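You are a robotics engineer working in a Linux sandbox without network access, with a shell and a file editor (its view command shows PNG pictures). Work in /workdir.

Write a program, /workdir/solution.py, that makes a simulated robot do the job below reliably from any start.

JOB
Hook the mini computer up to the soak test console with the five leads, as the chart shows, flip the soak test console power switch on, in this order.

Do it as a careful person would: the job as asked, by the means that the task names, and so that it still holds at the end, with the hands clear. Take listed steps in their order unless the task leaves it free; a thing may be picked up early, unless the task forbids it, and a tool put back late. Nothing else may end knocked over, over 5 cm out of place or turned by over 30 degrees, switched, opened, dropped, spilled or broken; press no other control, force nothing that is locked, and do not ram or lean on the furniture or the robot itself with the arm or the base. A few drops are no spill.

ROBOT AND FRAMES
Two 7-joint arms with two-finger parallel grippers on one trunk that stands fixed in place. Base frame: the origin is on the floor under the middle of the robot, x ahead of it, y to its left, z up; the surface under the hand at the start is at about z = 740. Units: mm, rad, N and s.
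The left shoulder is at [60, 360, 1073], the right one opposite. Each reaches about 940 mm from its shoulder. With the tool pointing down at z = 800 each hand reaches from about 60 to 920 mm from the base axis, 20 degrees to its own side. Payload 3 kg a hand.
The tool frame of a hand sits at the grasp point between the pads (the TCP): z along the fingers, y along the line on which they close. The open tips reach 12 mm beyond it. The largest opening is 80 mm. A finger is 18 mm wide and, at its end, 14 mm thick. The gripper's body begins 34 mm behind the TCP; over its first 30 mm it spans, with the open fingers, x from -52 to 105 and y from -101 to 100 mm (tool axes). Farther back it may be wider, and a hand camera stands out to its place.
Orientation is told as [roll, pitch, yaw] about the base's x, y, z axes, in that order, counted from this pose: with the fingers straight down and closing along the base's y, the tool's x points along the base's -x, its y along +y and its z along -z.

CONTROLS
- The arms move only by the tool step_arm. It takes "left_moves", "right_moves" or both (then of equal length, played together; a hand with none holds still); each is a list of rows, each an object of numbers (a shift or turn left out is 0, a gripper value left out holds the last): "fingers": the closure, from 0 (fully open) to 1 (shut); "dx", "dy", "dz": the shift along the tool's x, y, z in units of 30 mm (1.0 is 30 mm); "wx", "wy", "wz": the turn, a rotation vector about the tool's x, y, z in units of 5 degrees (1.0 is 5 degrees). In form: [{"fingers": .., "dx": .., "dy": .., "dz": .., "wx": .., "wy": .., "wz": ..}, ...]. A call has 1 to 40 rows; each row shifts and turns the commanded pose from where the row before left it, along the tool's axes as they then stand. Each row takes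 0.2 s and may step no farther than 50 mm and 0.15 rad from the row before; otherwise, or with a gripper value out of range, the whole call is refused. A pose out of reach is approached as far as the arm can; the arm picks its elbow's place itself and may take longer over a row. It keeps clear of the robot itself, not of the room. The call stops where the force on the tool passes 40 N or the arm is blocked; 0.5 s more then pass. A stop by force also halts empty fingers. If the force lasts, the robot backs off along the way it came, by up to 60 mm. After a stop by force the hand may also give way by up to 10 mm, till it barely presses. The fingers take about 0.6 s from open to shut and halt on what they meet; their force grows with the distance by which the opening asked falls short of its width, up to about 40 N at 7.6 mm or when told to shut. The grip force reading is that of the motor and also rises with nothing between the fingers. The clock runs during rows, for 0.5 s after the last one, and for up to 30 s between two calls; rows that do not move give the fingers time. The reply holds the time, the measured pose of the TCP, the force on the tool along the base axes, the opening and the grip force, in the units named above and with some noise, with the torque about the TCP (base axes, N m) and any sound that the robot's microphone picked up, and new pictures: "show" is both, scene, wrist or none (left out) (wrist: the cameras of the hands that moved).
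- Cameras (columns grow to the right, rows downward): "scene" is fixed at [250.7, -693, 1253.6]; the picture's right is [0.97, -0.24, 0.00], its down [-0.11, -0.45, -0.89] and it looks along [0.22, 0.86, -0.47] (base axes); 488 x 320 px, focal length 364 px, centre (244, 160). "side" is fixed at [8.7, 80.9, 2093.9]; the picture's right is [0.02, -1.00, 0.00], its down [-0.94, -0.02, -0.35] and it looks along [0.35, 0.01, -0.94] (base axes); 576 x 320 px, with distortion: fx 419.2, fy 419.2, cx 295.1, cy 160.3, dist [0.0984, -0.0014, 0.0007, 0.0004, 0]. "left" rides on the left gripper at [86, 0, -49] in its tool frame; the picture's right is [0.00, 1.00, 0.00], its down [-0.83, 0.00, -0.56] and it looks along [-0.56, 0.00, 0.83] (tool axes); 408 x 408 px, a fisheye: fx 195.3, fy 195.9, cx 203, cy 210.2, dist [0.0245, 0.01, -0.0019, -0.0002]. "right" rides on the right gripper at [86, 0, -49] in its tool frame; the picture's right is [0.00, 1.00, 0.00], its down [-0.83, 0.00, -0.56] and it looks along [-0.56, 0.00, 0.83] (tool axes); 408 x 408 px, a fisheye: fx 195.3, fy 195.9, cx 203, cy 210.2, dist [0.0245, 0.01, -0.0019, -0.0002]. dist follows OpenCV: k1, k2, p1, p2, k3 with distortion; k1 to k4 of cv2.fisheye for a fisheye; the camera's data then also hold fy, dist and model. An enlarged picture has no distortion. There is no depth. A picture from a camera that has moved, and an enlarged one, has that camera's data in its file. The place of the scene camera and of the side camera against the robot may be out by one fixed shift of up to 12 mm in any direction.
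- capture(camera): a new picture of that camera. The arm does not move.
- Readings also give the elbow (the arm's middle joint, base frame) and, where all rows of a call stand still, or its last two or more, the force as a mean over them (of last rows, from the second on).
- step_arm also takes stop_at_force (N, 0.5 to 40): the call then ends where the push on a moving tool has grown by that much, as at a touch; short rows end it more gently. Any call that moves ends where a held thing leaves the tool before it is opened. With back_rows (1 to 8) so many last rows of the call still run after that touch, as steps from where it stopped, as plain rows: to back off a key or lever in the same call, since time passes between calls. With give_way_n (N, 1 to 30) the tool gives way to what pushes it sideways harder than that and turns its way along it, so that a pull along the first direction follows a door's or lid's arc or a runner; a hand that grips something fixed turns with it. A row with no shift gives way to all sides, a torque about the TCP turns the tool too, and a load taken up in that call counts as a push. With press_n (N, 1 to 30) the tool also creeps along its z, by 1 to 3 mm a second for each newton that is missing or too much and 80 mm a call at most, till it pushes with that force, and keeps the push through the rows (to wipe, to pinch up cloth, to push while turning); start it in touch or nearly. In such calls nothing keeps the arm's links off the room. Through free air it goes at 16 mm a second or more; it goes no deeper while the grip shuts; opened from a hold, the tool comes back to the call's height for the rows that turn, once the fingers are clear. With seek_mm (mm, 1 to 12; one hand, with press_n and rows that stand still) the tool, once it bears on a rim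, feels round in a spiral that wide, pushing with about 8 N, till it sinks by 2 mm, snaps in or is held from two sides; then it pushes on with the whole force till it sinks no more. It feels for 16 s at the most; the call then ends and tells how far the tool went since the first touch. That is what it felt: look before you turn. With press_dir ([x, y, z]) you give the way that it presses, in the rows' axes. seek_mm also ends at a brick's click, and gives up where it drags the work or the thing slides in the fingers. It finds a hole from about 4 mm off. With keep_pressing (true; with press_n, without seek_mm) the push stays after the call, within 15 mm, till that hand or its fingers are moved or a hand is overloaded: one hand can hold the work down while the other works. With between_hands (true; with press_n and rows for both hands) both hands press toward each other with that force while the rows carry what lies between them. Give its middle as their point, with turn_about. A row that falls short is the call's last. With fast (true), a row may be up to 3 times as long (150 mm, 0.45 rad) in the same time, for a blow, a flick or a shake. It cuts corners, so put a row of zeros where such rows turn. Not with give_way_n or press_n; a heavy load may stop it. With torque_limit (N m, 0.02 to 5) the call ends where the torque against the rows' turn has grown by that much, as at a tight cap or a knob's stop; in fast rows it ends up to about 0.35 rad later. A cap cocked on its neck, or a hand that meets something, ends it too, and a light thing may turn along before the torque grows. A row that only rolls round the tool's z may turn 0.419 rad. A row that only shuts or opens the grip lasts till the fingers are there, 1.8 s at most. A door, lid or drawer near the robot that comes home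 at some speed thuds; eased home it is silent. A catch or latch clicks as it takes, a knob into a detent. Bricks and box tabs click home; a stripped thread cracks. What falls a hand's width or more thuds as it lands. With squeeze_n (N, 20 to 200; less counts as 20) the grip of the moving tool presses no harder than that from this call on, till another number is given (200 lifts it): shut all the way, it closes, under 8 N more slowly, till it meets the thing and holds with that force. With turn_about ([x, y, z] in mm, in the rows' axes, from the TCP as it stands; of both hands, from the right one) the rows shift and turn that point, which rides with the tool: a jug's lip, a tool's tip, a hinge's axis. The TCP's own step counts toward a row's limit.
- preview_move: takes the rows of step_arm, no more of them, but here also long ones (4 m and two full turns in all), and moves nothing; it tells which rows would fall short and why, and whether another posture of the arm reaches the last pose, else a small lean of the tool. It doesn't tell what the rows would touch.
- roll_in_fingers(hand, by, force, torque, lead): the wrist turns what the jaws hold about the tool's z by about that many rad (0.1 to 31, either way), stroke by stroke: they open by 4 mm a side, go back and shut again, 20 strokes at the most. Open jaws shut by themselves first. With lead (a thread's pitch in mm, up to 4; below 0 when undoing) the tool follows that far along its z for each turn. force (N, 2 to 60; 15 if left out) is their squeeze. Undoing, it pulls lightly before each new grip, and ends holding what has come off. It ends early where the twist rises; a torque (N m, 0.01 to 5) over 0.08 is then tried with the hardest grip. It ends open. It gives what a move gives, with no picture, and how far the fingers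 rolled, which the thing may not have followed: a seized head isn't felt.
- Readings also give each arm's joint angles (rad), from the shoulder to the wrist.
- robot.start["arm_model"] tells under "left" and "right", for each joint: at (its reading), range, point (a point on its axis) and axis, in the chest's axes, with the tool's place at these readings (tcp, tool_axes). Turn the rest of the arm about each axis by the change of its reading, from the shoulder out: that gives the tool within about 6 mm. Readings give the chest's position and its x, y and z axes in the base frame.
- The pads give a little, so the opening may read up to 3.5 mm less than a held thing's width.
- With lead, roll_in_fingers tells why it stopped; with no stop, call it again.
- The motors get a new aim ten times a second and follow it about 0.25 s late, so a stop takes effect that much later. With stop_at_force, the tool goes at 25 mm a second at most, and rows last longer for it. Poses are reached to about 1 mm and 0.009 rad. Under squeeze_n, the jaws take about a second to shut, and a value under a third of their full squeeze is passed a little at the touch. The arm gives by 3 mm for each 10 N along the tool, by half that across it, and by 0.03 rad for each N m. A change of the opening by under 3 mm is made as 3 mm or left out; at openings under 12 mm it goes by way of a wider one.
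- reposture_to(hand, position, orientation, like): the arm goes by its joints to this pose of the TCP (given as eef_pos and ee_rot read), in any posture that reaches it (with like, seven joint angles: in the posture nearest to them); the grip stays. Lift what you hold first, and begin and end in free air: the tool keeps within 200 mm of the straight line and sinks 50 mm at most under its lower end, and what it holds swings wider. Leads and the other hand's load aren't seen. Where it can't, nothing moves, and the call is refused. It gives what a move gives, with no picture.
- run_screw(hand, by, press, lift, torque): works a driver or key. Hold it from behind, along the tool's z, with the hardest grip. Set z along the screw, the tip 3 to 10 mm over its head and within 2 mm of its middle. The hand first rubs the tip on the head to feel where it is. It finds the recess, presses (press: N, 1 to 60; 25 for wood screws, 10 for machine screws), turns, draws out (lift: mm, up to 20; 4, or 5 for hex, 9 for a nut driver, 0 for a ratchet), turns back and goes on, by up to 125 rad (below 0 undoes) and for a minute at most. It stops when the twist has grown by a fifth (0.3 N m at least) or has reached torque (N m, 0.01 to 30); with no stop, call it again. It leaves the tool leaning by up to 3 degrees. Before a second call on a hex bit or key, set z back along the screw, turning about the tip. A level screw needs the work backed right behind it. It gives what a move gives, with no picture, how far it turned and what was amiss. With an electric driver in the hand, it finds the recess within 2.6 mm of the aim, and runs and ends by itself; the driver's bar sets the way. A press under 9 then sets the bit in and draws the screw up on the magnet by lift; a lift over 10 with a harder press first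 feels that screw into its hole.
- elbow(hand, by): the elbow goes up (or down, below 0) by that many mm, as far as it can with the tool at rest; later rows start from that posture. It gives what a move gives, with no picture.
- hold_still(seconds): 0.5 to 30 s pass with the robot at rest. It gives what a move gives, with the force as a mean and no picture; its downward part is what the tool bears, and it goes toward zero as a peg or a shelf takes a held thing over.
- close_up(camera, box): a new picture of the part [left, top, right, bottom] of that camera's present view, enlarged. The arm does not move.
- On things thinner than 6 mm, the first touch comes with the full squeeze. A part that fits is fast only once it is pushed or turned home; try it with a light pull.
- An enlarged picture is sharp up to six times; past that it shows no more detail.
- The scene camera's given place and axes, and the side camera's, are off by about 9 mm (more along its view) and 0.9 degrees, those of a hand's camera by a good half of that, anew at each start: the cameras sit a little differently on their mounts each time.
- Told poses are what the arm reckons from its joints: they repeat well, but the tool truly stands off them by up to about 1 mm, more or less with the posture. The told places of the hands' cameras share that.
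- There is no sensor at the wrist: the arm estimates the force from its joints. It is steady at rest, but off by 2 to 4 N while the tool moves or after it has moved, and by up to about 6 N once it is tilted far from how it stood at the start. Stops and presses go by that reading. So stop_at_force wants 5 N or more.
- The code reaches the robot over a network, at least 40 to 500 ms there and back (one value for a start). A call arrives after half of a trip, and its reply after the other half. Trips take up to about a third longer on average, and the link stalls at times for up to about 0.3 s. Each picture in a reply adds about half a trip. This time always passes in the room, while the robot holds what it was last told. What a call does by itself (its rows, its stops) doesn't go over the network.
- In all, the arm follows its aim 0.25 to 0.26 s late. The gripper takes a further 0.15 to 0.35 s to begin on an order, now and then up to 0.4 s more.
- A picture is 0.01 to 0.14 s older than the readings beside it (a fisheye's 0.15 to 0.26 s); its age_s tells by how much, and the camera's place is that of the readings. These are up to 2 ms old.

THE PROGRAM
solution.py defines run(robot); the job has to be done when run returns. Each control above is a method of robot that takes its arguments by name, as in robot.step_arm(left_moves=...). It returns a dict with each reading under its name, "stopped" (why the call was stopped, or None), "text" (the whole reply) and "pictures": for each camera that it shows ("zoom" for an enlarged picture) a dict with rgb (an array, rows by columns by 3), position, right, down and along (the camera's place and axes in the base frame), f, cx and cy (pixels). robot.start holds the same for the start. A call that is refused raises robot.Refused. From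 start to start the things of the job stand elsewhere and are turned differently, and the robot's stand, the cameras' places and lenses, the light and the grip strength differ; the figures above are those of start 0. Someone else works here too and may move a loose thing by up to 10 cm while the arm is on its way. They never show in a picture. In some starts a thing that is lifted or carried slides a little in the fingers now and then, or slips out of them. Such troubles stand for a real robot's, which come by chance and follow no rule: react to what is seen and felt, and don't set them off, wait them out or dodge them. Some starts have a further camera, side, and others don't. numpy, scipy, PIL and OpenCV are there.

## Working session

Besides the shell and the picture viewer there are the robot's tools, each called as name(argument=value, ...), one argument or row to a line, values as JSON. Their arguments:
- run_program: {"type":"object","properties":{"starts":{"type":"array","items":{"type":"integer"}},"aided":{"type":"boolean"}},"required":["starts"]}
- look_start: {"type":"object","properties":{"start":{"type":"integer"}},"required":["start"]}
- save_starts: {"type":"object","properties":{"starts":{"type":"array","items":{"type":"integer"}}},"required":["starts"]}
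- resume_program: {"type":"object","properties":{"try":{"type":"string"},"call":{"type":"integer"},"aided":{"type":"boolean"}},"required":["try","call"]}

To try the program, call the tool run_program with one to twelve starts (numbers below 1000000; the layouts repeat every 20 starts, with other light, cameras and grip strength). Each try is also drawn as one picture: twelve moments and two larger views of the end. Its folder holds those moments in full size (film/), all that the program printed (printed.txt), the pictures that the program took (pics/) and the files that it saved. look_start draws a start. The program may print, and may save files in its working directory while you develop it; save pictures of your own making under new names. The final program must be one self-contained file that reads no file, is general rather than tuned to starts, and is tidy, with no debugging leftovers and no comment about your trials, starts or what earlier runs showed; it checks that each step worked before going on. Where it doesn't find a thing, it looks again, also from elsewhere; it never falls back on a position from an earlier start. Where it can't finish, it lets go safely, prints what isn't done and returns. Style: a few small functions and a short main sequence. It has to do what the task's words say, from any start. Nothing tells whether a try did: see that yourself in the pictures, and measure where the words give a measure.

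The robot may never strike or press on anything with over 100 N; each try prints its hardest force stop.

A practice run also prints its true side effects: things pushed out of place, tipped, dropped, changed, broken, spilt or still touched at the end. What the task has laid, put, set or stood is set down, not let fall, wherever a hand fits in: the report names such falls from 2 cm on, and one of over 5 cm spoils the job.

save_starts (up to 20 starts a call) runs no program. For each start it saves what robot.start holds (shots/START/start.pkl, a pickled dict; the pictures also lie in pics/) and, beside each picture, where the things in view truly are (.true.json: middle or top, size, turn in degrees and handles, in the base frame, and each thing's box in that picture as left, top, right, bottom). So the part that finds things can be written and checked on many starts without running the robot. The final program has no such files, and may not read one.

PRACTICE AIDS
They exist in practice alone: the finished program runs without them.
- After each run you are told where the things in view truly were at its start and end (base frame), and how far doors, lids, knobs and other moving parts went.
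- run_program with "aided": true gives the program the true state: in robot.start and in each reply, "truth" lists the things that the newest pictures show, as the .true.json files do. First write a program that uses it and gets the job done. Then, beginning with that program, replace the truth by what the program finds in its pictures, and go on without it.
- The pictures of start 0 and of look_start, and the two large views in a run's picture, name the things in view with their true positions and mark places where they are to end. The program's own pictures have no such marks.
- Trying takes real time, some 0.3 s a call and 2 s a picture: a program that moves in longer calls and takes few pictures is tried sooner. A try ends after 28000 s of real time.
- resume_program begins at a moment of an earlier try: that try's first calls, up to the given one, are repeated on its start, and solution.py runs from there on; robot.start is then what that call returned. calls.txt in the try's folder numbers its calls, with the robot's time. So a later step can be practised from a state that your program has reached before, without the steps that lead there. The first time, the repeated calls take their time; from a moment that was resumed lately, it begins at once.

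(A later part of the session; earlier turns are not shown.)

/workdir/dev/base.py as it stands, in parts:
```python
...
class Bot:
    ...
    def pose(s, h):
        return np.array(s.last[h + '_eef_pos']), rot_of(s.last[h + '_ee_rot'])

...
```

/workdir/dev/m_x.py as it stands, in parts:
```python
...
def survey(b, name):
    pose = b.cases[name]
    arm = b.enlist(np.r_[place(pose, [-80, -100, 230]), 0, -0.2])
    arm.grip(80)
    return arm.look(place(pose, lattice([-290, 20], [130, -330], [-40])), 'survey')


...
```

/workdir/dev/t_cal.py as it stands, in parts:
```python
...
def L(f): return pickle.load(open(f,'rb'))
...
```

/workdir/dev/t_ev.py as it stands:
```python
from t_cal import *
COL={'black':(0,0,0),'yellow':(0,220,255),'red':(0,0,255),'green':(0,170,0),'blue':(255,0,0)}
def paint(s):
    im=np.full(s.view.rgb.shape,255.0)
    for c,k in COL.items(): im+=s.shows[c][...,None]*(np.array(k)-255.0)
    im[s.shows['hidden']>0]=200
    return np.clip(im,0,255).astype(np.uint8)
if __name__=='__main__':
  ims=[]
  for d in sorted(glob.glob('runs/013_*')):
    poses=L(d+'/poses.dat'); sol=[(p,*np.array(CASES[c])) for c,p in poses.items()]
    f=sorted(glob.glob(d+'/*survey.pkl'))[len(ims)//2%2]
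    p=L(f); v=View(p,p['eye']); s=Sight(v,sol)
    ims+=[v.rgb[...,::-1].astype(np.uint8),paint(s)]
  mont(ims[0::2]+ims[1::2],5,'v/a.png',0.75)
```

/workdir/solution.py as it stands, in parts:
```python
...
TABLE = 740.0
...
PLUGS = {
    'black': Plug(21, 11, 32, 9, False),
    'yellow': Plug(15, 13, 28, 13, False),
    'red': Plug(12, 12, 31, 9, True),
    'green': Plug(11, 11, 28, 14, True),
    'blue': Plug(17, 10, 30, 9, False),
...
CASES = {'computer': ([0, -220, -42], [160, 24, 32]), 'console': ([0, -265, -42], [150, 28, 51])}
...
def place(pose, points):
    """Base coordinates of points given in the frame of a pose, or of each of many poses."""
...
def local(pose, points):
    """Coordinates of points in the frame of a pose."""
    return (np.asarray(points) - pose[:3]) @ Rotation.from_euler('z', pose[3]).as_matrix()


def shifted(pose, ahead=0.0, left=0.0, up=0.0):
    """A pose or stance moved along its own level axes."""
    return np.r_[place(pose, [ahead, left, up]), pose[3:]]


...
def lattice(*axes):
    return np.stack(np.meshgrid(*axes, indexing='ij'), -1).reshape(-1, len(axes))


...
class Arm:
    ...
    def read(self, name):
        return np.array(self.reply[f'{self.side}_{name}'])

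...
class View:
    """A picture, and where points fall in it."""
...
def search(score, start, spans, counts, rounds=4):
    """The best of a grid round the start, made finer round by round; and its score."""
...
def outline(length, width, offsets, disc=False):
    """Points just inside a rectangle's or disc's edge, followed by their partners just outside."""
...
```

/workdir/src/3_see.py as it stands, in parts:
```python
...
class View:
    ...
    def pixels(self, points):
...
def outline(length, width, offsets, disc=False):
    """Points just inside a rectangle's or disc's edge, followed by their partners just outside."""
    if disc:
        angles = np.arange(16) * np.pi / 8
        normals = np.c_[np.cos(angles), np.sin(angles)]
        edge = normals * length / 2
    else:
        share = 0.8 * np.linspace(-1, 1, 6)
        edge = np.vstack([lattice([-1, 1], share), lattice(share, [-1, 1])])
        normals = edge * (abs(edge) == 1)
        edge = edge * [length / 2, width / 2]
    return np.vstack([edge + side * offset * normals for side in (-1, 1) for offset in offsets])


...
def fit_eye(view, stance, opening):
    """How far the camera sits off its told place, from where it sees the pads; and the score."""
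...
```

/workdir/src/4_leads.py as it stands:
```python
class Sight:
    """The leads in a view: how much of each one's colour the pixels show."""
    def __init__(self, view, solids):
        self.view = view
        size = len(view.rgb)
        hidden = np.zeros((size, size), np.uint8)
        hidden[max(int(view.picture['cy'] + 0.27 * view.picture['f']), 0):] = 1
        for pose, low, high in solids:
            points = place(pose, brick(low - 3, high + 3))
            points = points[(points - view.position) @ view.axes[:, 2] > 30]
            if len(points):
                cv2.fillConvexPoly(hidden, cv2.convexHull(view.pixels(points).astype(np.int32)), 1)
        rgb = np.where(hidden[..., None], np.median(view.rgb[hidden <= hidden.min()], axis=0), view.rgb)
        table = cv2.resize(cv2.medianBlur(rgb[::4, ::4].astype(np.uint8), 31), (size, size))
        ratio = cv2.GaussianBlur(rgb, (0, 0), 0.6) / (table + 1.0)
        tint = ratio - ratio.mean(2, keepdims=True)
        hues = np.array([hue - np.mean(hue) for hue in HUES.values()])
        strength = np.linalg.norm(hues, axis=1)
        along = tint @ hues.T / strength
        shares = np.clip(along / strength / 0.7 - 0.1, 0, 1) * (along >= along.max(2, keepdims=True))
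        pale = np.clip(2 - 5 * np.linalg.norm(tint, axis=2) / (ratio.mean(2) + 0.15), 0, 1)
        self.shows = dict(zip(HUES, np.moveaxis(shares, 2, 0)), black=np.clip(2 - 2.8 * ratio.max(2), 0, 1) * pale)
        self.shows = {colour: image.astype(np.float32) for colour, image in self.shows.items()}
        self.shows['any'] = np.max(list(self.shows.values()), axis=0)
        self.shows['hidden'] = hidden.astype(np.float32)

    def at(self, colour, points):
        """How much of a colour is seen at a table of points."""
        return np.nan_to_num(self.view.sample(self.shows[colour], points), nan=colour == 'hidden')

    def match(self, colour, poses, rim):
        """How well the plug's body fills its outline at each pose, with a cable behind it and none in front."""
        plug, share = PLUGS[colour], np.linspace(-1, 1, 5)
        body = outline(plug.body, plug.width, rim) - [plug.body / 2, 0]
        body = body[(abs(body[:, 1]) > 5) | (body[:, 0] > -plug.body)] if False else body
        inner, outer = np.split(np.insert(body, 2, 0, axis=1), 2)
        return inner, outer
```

View /workdir/v/a.png

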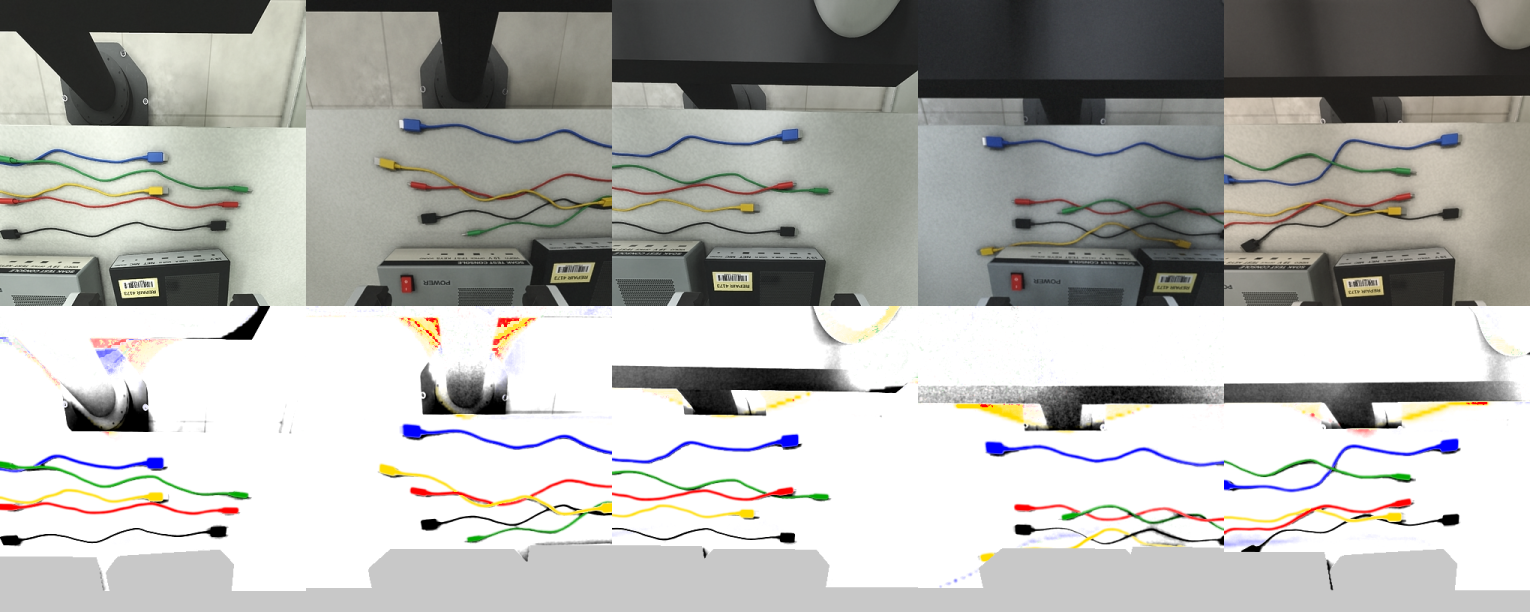

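```bash
cd /workdir; python - <<'E'
s=open('src/4_leads.py').read()
s=s[:s.index("    def match(")]+'''    def rays(self, colour, poses, start, turns):
        """For each pose and turn, how much of a colour lies on a short ray from a point ahead of the pose."""
        rays = np.c_[np.cos(turns), np.sin(turns), 0 * turns][:, None] * np.arange(4, 21, 4)[:, None] + [start, 0, -2]
        return self.at(colour, place(poses, rays.reshape(-1, 3))).reshape(-1, len(turns), 5).mean(2)

    def match(self, colour, middles):
        """How well a plug's body, with its middle at each pose, fills its outline and has a cable behind it."""
        plug, fan = PLUGS[colour], np.linspace(-0.45, 0.45, 7)
        edge = outline(plug.body, plug.width, (0.7, 1.8, 3.5))
        rise = plug.height * (0.25 if plug.round else 0.45)
        seen = np.min([self.at(colour, place(middles, np.insert(edge, 2, z, axis=1))) for z in (-rise, rise)], axis=0)
        inner, outer = np.split(seen, 2, axis=1)
        behind = self.rays(colour, middles, -plug.body / 2 - 3, np.pi + fan).max(1)
        ahead = self.rays(colour, middles, plug.body / 2 + 3, fan).max(1)
        return (inner - outer).mean(1) + 0.15 * (behind - ahead)

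    def plugs(self, colour, area):
        """Poses and scores of what looks like a plug of this colour in an area (pose, low, high), the best first."""
        plug, (pose, low, high) = PLUGS[colour], area
        spots = place(pose, lattice(np.arange(low[0], high[0], 3), np.arange(low[1], high[1], 3), [0]))
        spots[:, 2] = TABLE + plug.height / 2
        fill = self.at(colour, spots[:, None] + lattice([-4, 0, 4], [-4, 0, 4], [0])).mean(1)
        middles = lattice(np.argsort(-fill)[:250], np.arange(24) * np.pi / 12)
        middles = np.c_[spots[middles[:, 0].astype(int)], middles[:, 1]]
        scores, found = self.match(colour, middles), []
        while len(found) < 3 and len(scores):
            middle, score = search(lambda poses: self.match(colour, poses), middles[np.argmax(scores)],
                                   (3, 3, 0, 0.25), (7, 7, 1, 7), 3)
            found.append((shifted(middle, plug.body / 2), score))
            elsewhere = np.linalg.norm((middles - middle)[:, :2], axis=1) > 25
            middles, scores = middles[elsewhere], scores[elsewhere]
        return sorted(found, key=lambda item: -item[1])
'''
open('src/4_leads.py','w').write(s)
E
cat src/[1-8]_*.py > solution.py
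cat > dev/t_plug.py <<'E'
from t_ev import *
def tplugs(truth,c):
    out=[]
    for t in truth:
        if t['name'].startswith(c) and 'plug' in t['name'] and t['centre'][2]<775:
            h=(np.radians(t['yaw'])+1.5*np.pi)%(2*np.pi)-np.pi
            out.append(shifted(np.r_[t['centre'],h],t['size'][2]/2-PLUGS[c].tip))
    return out
def wrap(a): return (a+np.pi)%(2*np.pi)-np.pi
if __name__=='__main__':
  T={c:[] for c in PLUGS}; F={c:[] for c in PLUGS}; t0=time.time()
  fs=sorted(glob.glob('runs/013*/*survey.pkl'))+sorted(glob.glob('runs/020*/*survey.pkl'))+sorted(glob.glob('runs/019*/*survey.pkl'))
  for f in fs:
    d=f.rsplit('/',1)[0]
    if '013' in d: poses=L(d+'/poses.dat')
    else: poses={'computer':np.array([472.,372,782,0]),'console':np.array([490.,94,782,0])}
    p=L(f); v=View(p,p['eye']); s=Sight(v,[(q,*np.array(CASES[c])) for c,q in poses.items()])
    name=min(poses,key=lambda c:abs(poses[c][1]-100-p['stance'][1]))
    for c in PLUGS:
        tp=tplugs(p['truth'],c)
        for q,sc in s.plugs(c,(poses[name],(-255,-370),(40,170))):
            e=[np.r_[local(t,q[:3])[:2],np.degrees(wrap(q[3]-t[3]))] for t in tp]
            e=[x for x in e if np.hypot(*x[:2])<12 and abs(x[2])<30]
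            if e: T[c].append(np.r_[e[0],sc])
            else:
                F[c].append(sc)
                if sc>0.35: print('false',f,c,local(poses[name],q[:3]),round(q[3],2),round(sc,2))
  print(len(fs),time.time()-t0)
  for c in PLUGS: print(c,len(T[c]),'mean',np.mean(T[c],0),'sd',np.std(T[c],0),'low',np.sort(np.array(T[c])[:,3])[:4],'false',np.sort(F[c])[-3:])
E
python dev/t_plug.py
```

```text
false runs/013_start14/003_left_survey.pkl red [-105.42    4.03  -36.  ] 4.48 0.41
false runs/013_start14/003_left_survey.pkl green [-138.34   26.67  -36.5 ] 4.38 0.38
false runs/013_start14/006_right_survey.pkl yellow [-150.47  155.58  -35.5 ] 4.44 0.38
false runs/013_start14/006_right_survey.pkl red [-115.26 -101.25  -36.  ] 1.35 0.39
false runs/013_start14/006_right_survey.pkl blue [-213.48  149.88  -37.  ] 4.44 0.41
false runs/013_start15/003_left_survey.pkl black [-239.16 -119.44  -36.5 ] 0.02 0.49
false runs/013_start15/003_left_survey.pkl black [-249.76 -251.76  -36.5 ] 4.71 0.49
false runs/013_start15/003_left_survey.pkl red [-129.27  -42.03  -36.  ] 4.42 0.41
false runs/013_start15/006_right_survey.pkl black [ -80.99 -135.8   -36.5 ] 2.09 0.39
false runs/013_start15/006_right_survey.pkl red [-138.52 -105.19  -36.  ] 4.31 0.37
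false runs/013_start16/003_left_survey.pkl red [-125.59  -92.85  -36.  ] 5.2 0.36
false runs/013_start16/003_left_survey.pkl green [-134.57  -15.79  -36.5 ] 4.43 0.38
false runs/013_start16/006_right_survey.pkl red [-104.61 -221.46  -36.  ] 1.38 0.43
false runs/013_start16/006_right_survey.pkl green [-148.15 -142.34  -36.5 ] 1.26 0.38
false runs/013_start27/003_left_survey.pkl green [ -80.87 -359.7   -36.5 ] 1.51 0.38
false runs/013_start27/006_right_survey.pkl black [-253.58 -146.6   -36.5 ] 4.71 0.42
false runs/013_start27/006_right_survey.pkl black [-253.95  -85.6   -36.5 ] 1.58 0.38
false runs/013_start27/006_right_survey.pkl yellow [   4.3  -290.33  -35.5 ] 2.1 0.48
false runs/013_start27/006_right_survey.pkl red [ -95.75 -170.71  -36.  ] 1.31 0.41
false runs/013_start33/003_left_survey.pkl black [-85.75   0.39 -36.5 ] 4.48 0.38
false runs/013_start33/003_left_survey.pkl red [-120.93 -105.33  -36.  ] 4.67 0.41
false runs/013_start33/003_left_survey.pkl red [-127.78 -221.8   -36.  ] 1.9 0.35
false runs/013_start33/003_left_survey.pkl green [-180.27  -99.44  -36.5 ] 4.4 0.36
false runs/013_start33/003_left_survey.pkl blue [-224.91  -10.96  -37.  ] 4.55 0.37
false runs/013_start33/006_right_survey.pkl red [ -44.81 -209.2   -36.  ] 1.62 0.39
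false runs/020_start8/005_right_survey.pkl black [-242.59 -121.88  -36.5 ] 1.06 0.38
false runs/020_start8/005_right_survey.pkl red [-127.79    0.46  -36.  ] 4.52 0.39
false runs/020_start8/005_right_survey.pkl green [-158.73  -30.97  -36.5 ] 4.49 0.36
false runs/020_start8/006_right_survey.pkl black [-242.84 -122.43  -36.5 ] 1.07 0.39
false runs/020_start8/006_right_survey.pkl red [-127.75    0.27  -36.  ] 4.53 0.4
false runs/020_start8/011_left_survey.pkl black [-245.67 -116.73  -36.5 ] 1.32 0.37
false runs/020_start8/011_left_survey.pkl red [-130.85   -0.03  -36.  ] 4.55 0.42
false runs/020_start8/011_left_survey.pkl green [-162.06  -30.95  -36.5 ] 4.48 0.39
false runs/020_start8/011_left_survey.pkl blue [-221.98   -4.9   -37.  ] 4.47 0.38
false runs/020_start8/016_right_survey.pkl black [-242.44 -123.07  -36.5 ] 1.07 0.39
false runs/020_start8/016_right_survey.pkl red [-127.79    0.46  -36.  ] 4.52 0.39
false runs/020_start8/016_right_survey.pkl green [-161.53  -27.64  -36.5 ] 4.4 0.38
false runs/020_start8/016_right_survey.pkl blue [-217.59   -4.98  -37.  ] 4.5 0.36
false runs/020_start8/017_right_survey.pkl black [-242.19 -123.12  -36.5 ] 1.06 0.39
false runs/020_start8/017_right_survey.pkl red [-127.75    0.43  -36.  ] 4.53 0.4
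false runs/020_start8/017_right_survey.pkl green [-161.61  -27.66  -36.5 ] 4.4 0.37
false runs/020_start8/017_right_survey.pkl blue [-218.11   -4.94  -37.  ] 4.49 0.37
false runs/020_start8/020_right_survey.pkl black [-242.19 -123.04  -36.5 ] 1.06 0.38
false runs/020_start8/020_right_survey.pkl red [-127.55    0.46  -36.  ] 4.52 0.39
false runs/020_start8/021_right_survey.pkl black [-242.47 -122.95  -36.5 ] 1.07 0.37
false runs/020_start8/021_right_survey.pkl red [-127.43    0.46  -36.  ] 4.52 0.39
false runs/020_start8/024_left_survey.pkl black [-246.23 -120.48  -36.5 ] 1.08 0.39
false runs/020_start8/024_left_survey.pkl red [-130.83    0.43  -36.  ] 4.53 0.41
false runs/020_start8/024_left_survey.pkl green [  -9.29 -212.59  -36.5 ] 0.08 0.41
false runs/020_start8/024_left_survey.pkl blue [  -9.59 -109.72  -37.  ] 0.14 0.4
false runs/020_start8/027_left_survey.pkl black [-245.83 -117.25  -36.5 ] 1.32 0.38
false runs/020_start8/027_left_survey.pkl red [ -9.03  10.61 -36.  ] 0.2 0.47
false runs/020_start8/027_left_survey.pkl red [-47.93   6.74 -36.  ] 1.05 0.36
false runs/020_start8/028_left_survey.pkl black [ -59.58 -167.9   -36.5 ] 1.96 0.38
false runs/020_start8/028_left_survey.pkl red [-114.12  -94.31  -36.  ] 1.6 0.45
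false runs/020_start8/028_left_survey.pkl green [-27.16 103.32 -36.5 ] 0.21 0.44
false runs/019_start8/005_right_survey.pkl red [-120.68 -124.2   -36.  ] 1.52 0.41
false runs/019_start8/005_right_survey.pkl green [-172.09 -157.09  -36.5 ] 1.33 0.37
false runs/019_start8/009_right_survey.pkl red [-119.78 -124.41  -36.  ] 1.51 0.45
false runs/019_start8/011_right_survey.pkl black [ -54.93 -210.07  -36.5 ] 1.99 0.37
false runs/019_start8/011_right_survey.pkl yellow [-96.81 138.1  -35.5 ] 4.26 0.35
false runs/019_start8/011_right_survey.pkl red [-163.83 -122.47  -36.  ] 1.31 0.44
false runs/019_start8/011_right_survey.pkl red [-178.51  -82.38  -36.  ] 1.8 0.37
false runs/019_start8/012_right_survey.pkl black [ -73.51 -206.28  -36.5 ] 1.85 0.38
false runs/019_start8/012_right_survey.pkl red [-164.07 -122.63  -36.  ] 1.31 0.44
false runs/019_start8/012_right_survey.pkl red [-178.67  -81.9   -36.  ] 1.8 0.36
24 14.181048154830933
black 24 mean [ 0.71  0.28 -0.12  0.76] sd [1.89 3.95 1.27 0.1 ] low [0.38 0.52 0.67 0.74] false [0.42 0.49 0.49]
yellow 29 mean [0.43 0.91 0.37 0.65] sd [2.28 4.07 2.32 0.09] low [0.27 0.49 0.5  0.61] false [0.35 0.38 0.48]
red 23 mean [1.31 0.26 0.02 0.69] sd [2.2  4.35 1.55 0.05] low [0.53 0.66 0.66 0.66] false [0.45 0.45 0.47]
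green 21 mean [0.33 0.33 0.56 0.58] sd [3.06 4.23 1.28 0.07] low [0.36 0.47 0.48 0.57] false [0.39 0.41 0.44]
blue 22 mean [1.26 0.27 0.02 0.78] sd [1.88 4.37 1.22 0.03] low [0.68 0.7  0.75 0.77] false [0.38 0.4  0.41]
```

```bash
cd /workdir; python - <<'E'
s=open('src/4_leads.py').read()
s=s.replace("""        rgb = np.where(hidden[..., None], np.median(view.rgb[hidden <= hidden.min()], axis=0), view.rgb)
        table = cv2.resize(cv2.medianBlur(rgb[::4, ::4].astype(np.uint8), 31), (size, size))
""","""        white = np.percentile(view.rgb[hidden == hidden.min()], 70, axis=0)
        rgb = np.where(hidden[..., None], white, view.rgb)
        table = np.where(rgb.max(2, keepdims=True) < 0.4 * white.max(), white, rgb)[::4, ::4].astype(np.uint8)
        table = cv2.resize(cv2.medianBlur(table, 31), (size, size))
""")
a=s.index("    def match("); b=s.index("    def plugs(")
s=s[:a]+'''    def match(self, colour, middles):
        """How well a plug's body, with its middle at each pose, fills its outline and has a cable behind it."""
        plug, fan = PLUGS[colour], np.linspace(-0.45, 0.45, 7)
        edge = outline(plug.body, plug.width, (0.6, 1.6, 3))
        rise = plug.height * (0.25 if plug.round else 0.45)
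        seen = np.min([self.at(colour, place(middles, np.insert(edge, 2, z, axis=1))) for z in (-rise, rise)], axis=0)
        rear, front, right, left = np.subtract(*np.split(seen, 2, axis=1)).reshape(-1, 3, 4, 6).mean((1, 3)).T
        behind = self.rays(colour, middles, -plug.body / 2 - 3, np.pi + fan).max(1)
        ahead = self.rays(colour, middles, plug.body / 2 + 3, fan).max(1)
        return 0.5 * np.minimum(left, right) + 0.1 * (left + right + rear + behind - ahead) + 0.2 * front

'''+s[b:]
open('src/4_leads.py','w').write(s)
s=open('src/3_see.py').read()
s=s.replace("lattice(share, [-1, 1])])","lattice([-1, 1], share)[:, ::-1]])")
open('src/3_see.py','w').write(s)
s=open('dev/t_plug.py').read()
s=s.replace("if sc>0.35","if sc>0.42").replace("if e: T[c].append(np.r_[e[0],sc])","if e: T[c].append(np.r_[e[0],sc]); sc<0.45 and print('low',f,c,e[0],round(sc,2))")
open('dev/t_plug.py','w').write(s)
E
cat src/[1-8]_*.py > solution.py; python dev/t_plug.py
```

```text
low runs/013_start15/003_left_survey.pkl green [-10.38   4.26   0.46] 0.43
low runs/013_start27/003_left_survey.pkl black [1.56 4.02 3.  ] 0.25
low runs/013_start27/003_left_survey.pkl green [3.27 4.91 1.85] 0.32
low runs/013_start27/006_right_survey.pkl yellow [-0.21  3.89  7.76] 0.44
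low runs/013_start33/006_right_survey.pkl black [ 0.86 -3.33  0.65] 0.39
24 14.016990661621094
black 24 mean [ 0.77  0.09 -0.67  0.68] sd [1.83 3.95 1.98 0.13] low [0.25 0.39 0.55 0.63] false [0.32 0.32 0.34]
yellow 29 mean [0.44 0.76 0.11 0.61] sd [2.25 4.03 2.15 0.07] low [0.44 0.46 0.48 0.55] false [0.26 0.27 0.35]
red 23 mean [1.33 0.28 0.02 0.68] sd [2.21 4.44 1.31 0.05] low [0.5  0.65 0.65 0.65] false [0.34 0.35 0.35]
green 21 mean [0.33 0.3  0.15 0.57] sd [3.06 4.37 1.   0.08] low [0.32 0.43 0.46 0.55] false [0.32 0.32 0.33]
blue 22 mean [1.33 0.26 0.05 0.75] sd [1.92 4.42 1.09 0.03] low [0.65 0.68 0.72 0.73] false [0.28 0.32 0.41]
```

```bash
cd /workdir; cat > /tmp/t.py <<'E'
import sys; sys.path.insert(0,'/workdir/dev')
from t_plug import *
fs=sorted(glob.glob('runs/013*/*survey.pkl'))+['runs/020_start8/005_right_survey.pkl','runs/020_start8/011_left_survey.pkl']+sorted(glob.glob('runs/0[12]*/*hover*.pkl'))
for f in fs:
    d=f.rsplit('/',1)[0]; side='left' if 'left' in f else 'right'
    p=L(glob.glob(d+f'/*{side}_pads.pkl')[0]); v=View(p,np.zeros(6))
    st=np.r_[p['pos'],p['rot'][2],-p['rot'][1]]; e,sc=fit_eye(v,st,float(p['width'])); eye=np.r_[e,0,0,0]
    p=L(f); out=[]
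    for ey in (np.zeros(6),eye):
        s=Sight(View(p,ey),[]); E=[]
        for c in PLUGS:
            if 'hover' in f and c not in f: continue
            for t in tplugs(p['truth'],c):
                px=s.view.pixels(t[:3])
                if (px<20).any() or (px>388).any(): continue
                q,sc=s.plugs(c,(t,(-45,-25),(15,25)))[0]
                if sc>0.45: E.append((q-t)[:2])
        out+=[np.median(E,0),len(E)]
    print(f[5:],e,*out,round(sc,2))
E
python /tmp/t.py
```

```text
013_start14/003_left_survey.pkl [-0.47  1.53  2.3 ] [-4.13  3.06] 5 [-1.97  2.06] 5 0.78
013_start14/006_right_survey.pkl [-1.86  0.33 -3.88] [-2.46  3.35] 5 [-3.5  0.3] 5 0.68
013_start15/003_left_survey.pkl [ -3.67  -5.38 -13.36] [6.64 2.15] 6 [-1.79  1.54] 6 0.75
013_start15/006_right_survey.pkl [1.94 5.63 4.78] [-9.42 -2.65] 5 [-2.44 -0.14] 5 0.73
013_start16/003_left_survey.pkl [-2.9  -0.71  0.62] [0.11 2.38] 5 [-0.51 -0.82] 5 0.8
013_start16/006_right_survey.pkl [ 2.38 -7.42 -2.65] [ 5.59 -4.78] 6 [-2.28 -2.32] 6 0.74
013_start27/003_left_survey.pkl [-2.68 -1.79  3.92] [-3.41  0.77] 4 [-4.69 -2.43] 4 0.65
013_start27/006_right_survey.pkl [-2.71 -3.05  1.3 ] [1.72 2.08] 6 [-1.1   0.01] 6 0.73
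013_start33/003_left_survey.pkl [ 1.3  -2.99  2.24] [-0.55 -0.85] 5 [-2.33 -0.51] 5 0.79
013_start33/006_right_survey.pkl [ 3.24  1.85 -3.7 ] [-1.27 -3.52] 5 [-1.28 -1.38] 5 0.72
020_start8/005_right_survey.pkl [-5.98 -9.24 -0.68] [5.32 8.69] 5 [-3.07  1.65] 5 0.77
020_start8/011_left_survey.pkl [ 0.51 -1.58 -8.28] [-2.37 -1.52] 5 [-6.83  1.69] 5 0.78
014_start8/006_left_hover_red.pkl [ 0.33 -1.79 -8.48] [1.9  2.12] 1 [-1.97  0.41] 1 0.74
020_start8/018_right_hover_green.pkl [-5.98 -9.24 -0.68] [-5.92 15.31] 1 [-1.   -0.04] 1 0.79
020_start8/022_left_hover_blue.pkl [ 0.51 -1.58 -8.28] [-0.8  -0.04] 1 [-1.4  -1.28] 1 1.02
020_start8/025_left_hover_red.pkl [ 0.51 -1.58 -8.28] [-1.41  1.74] 1 [-2.01  0.74] 1 0.89
```

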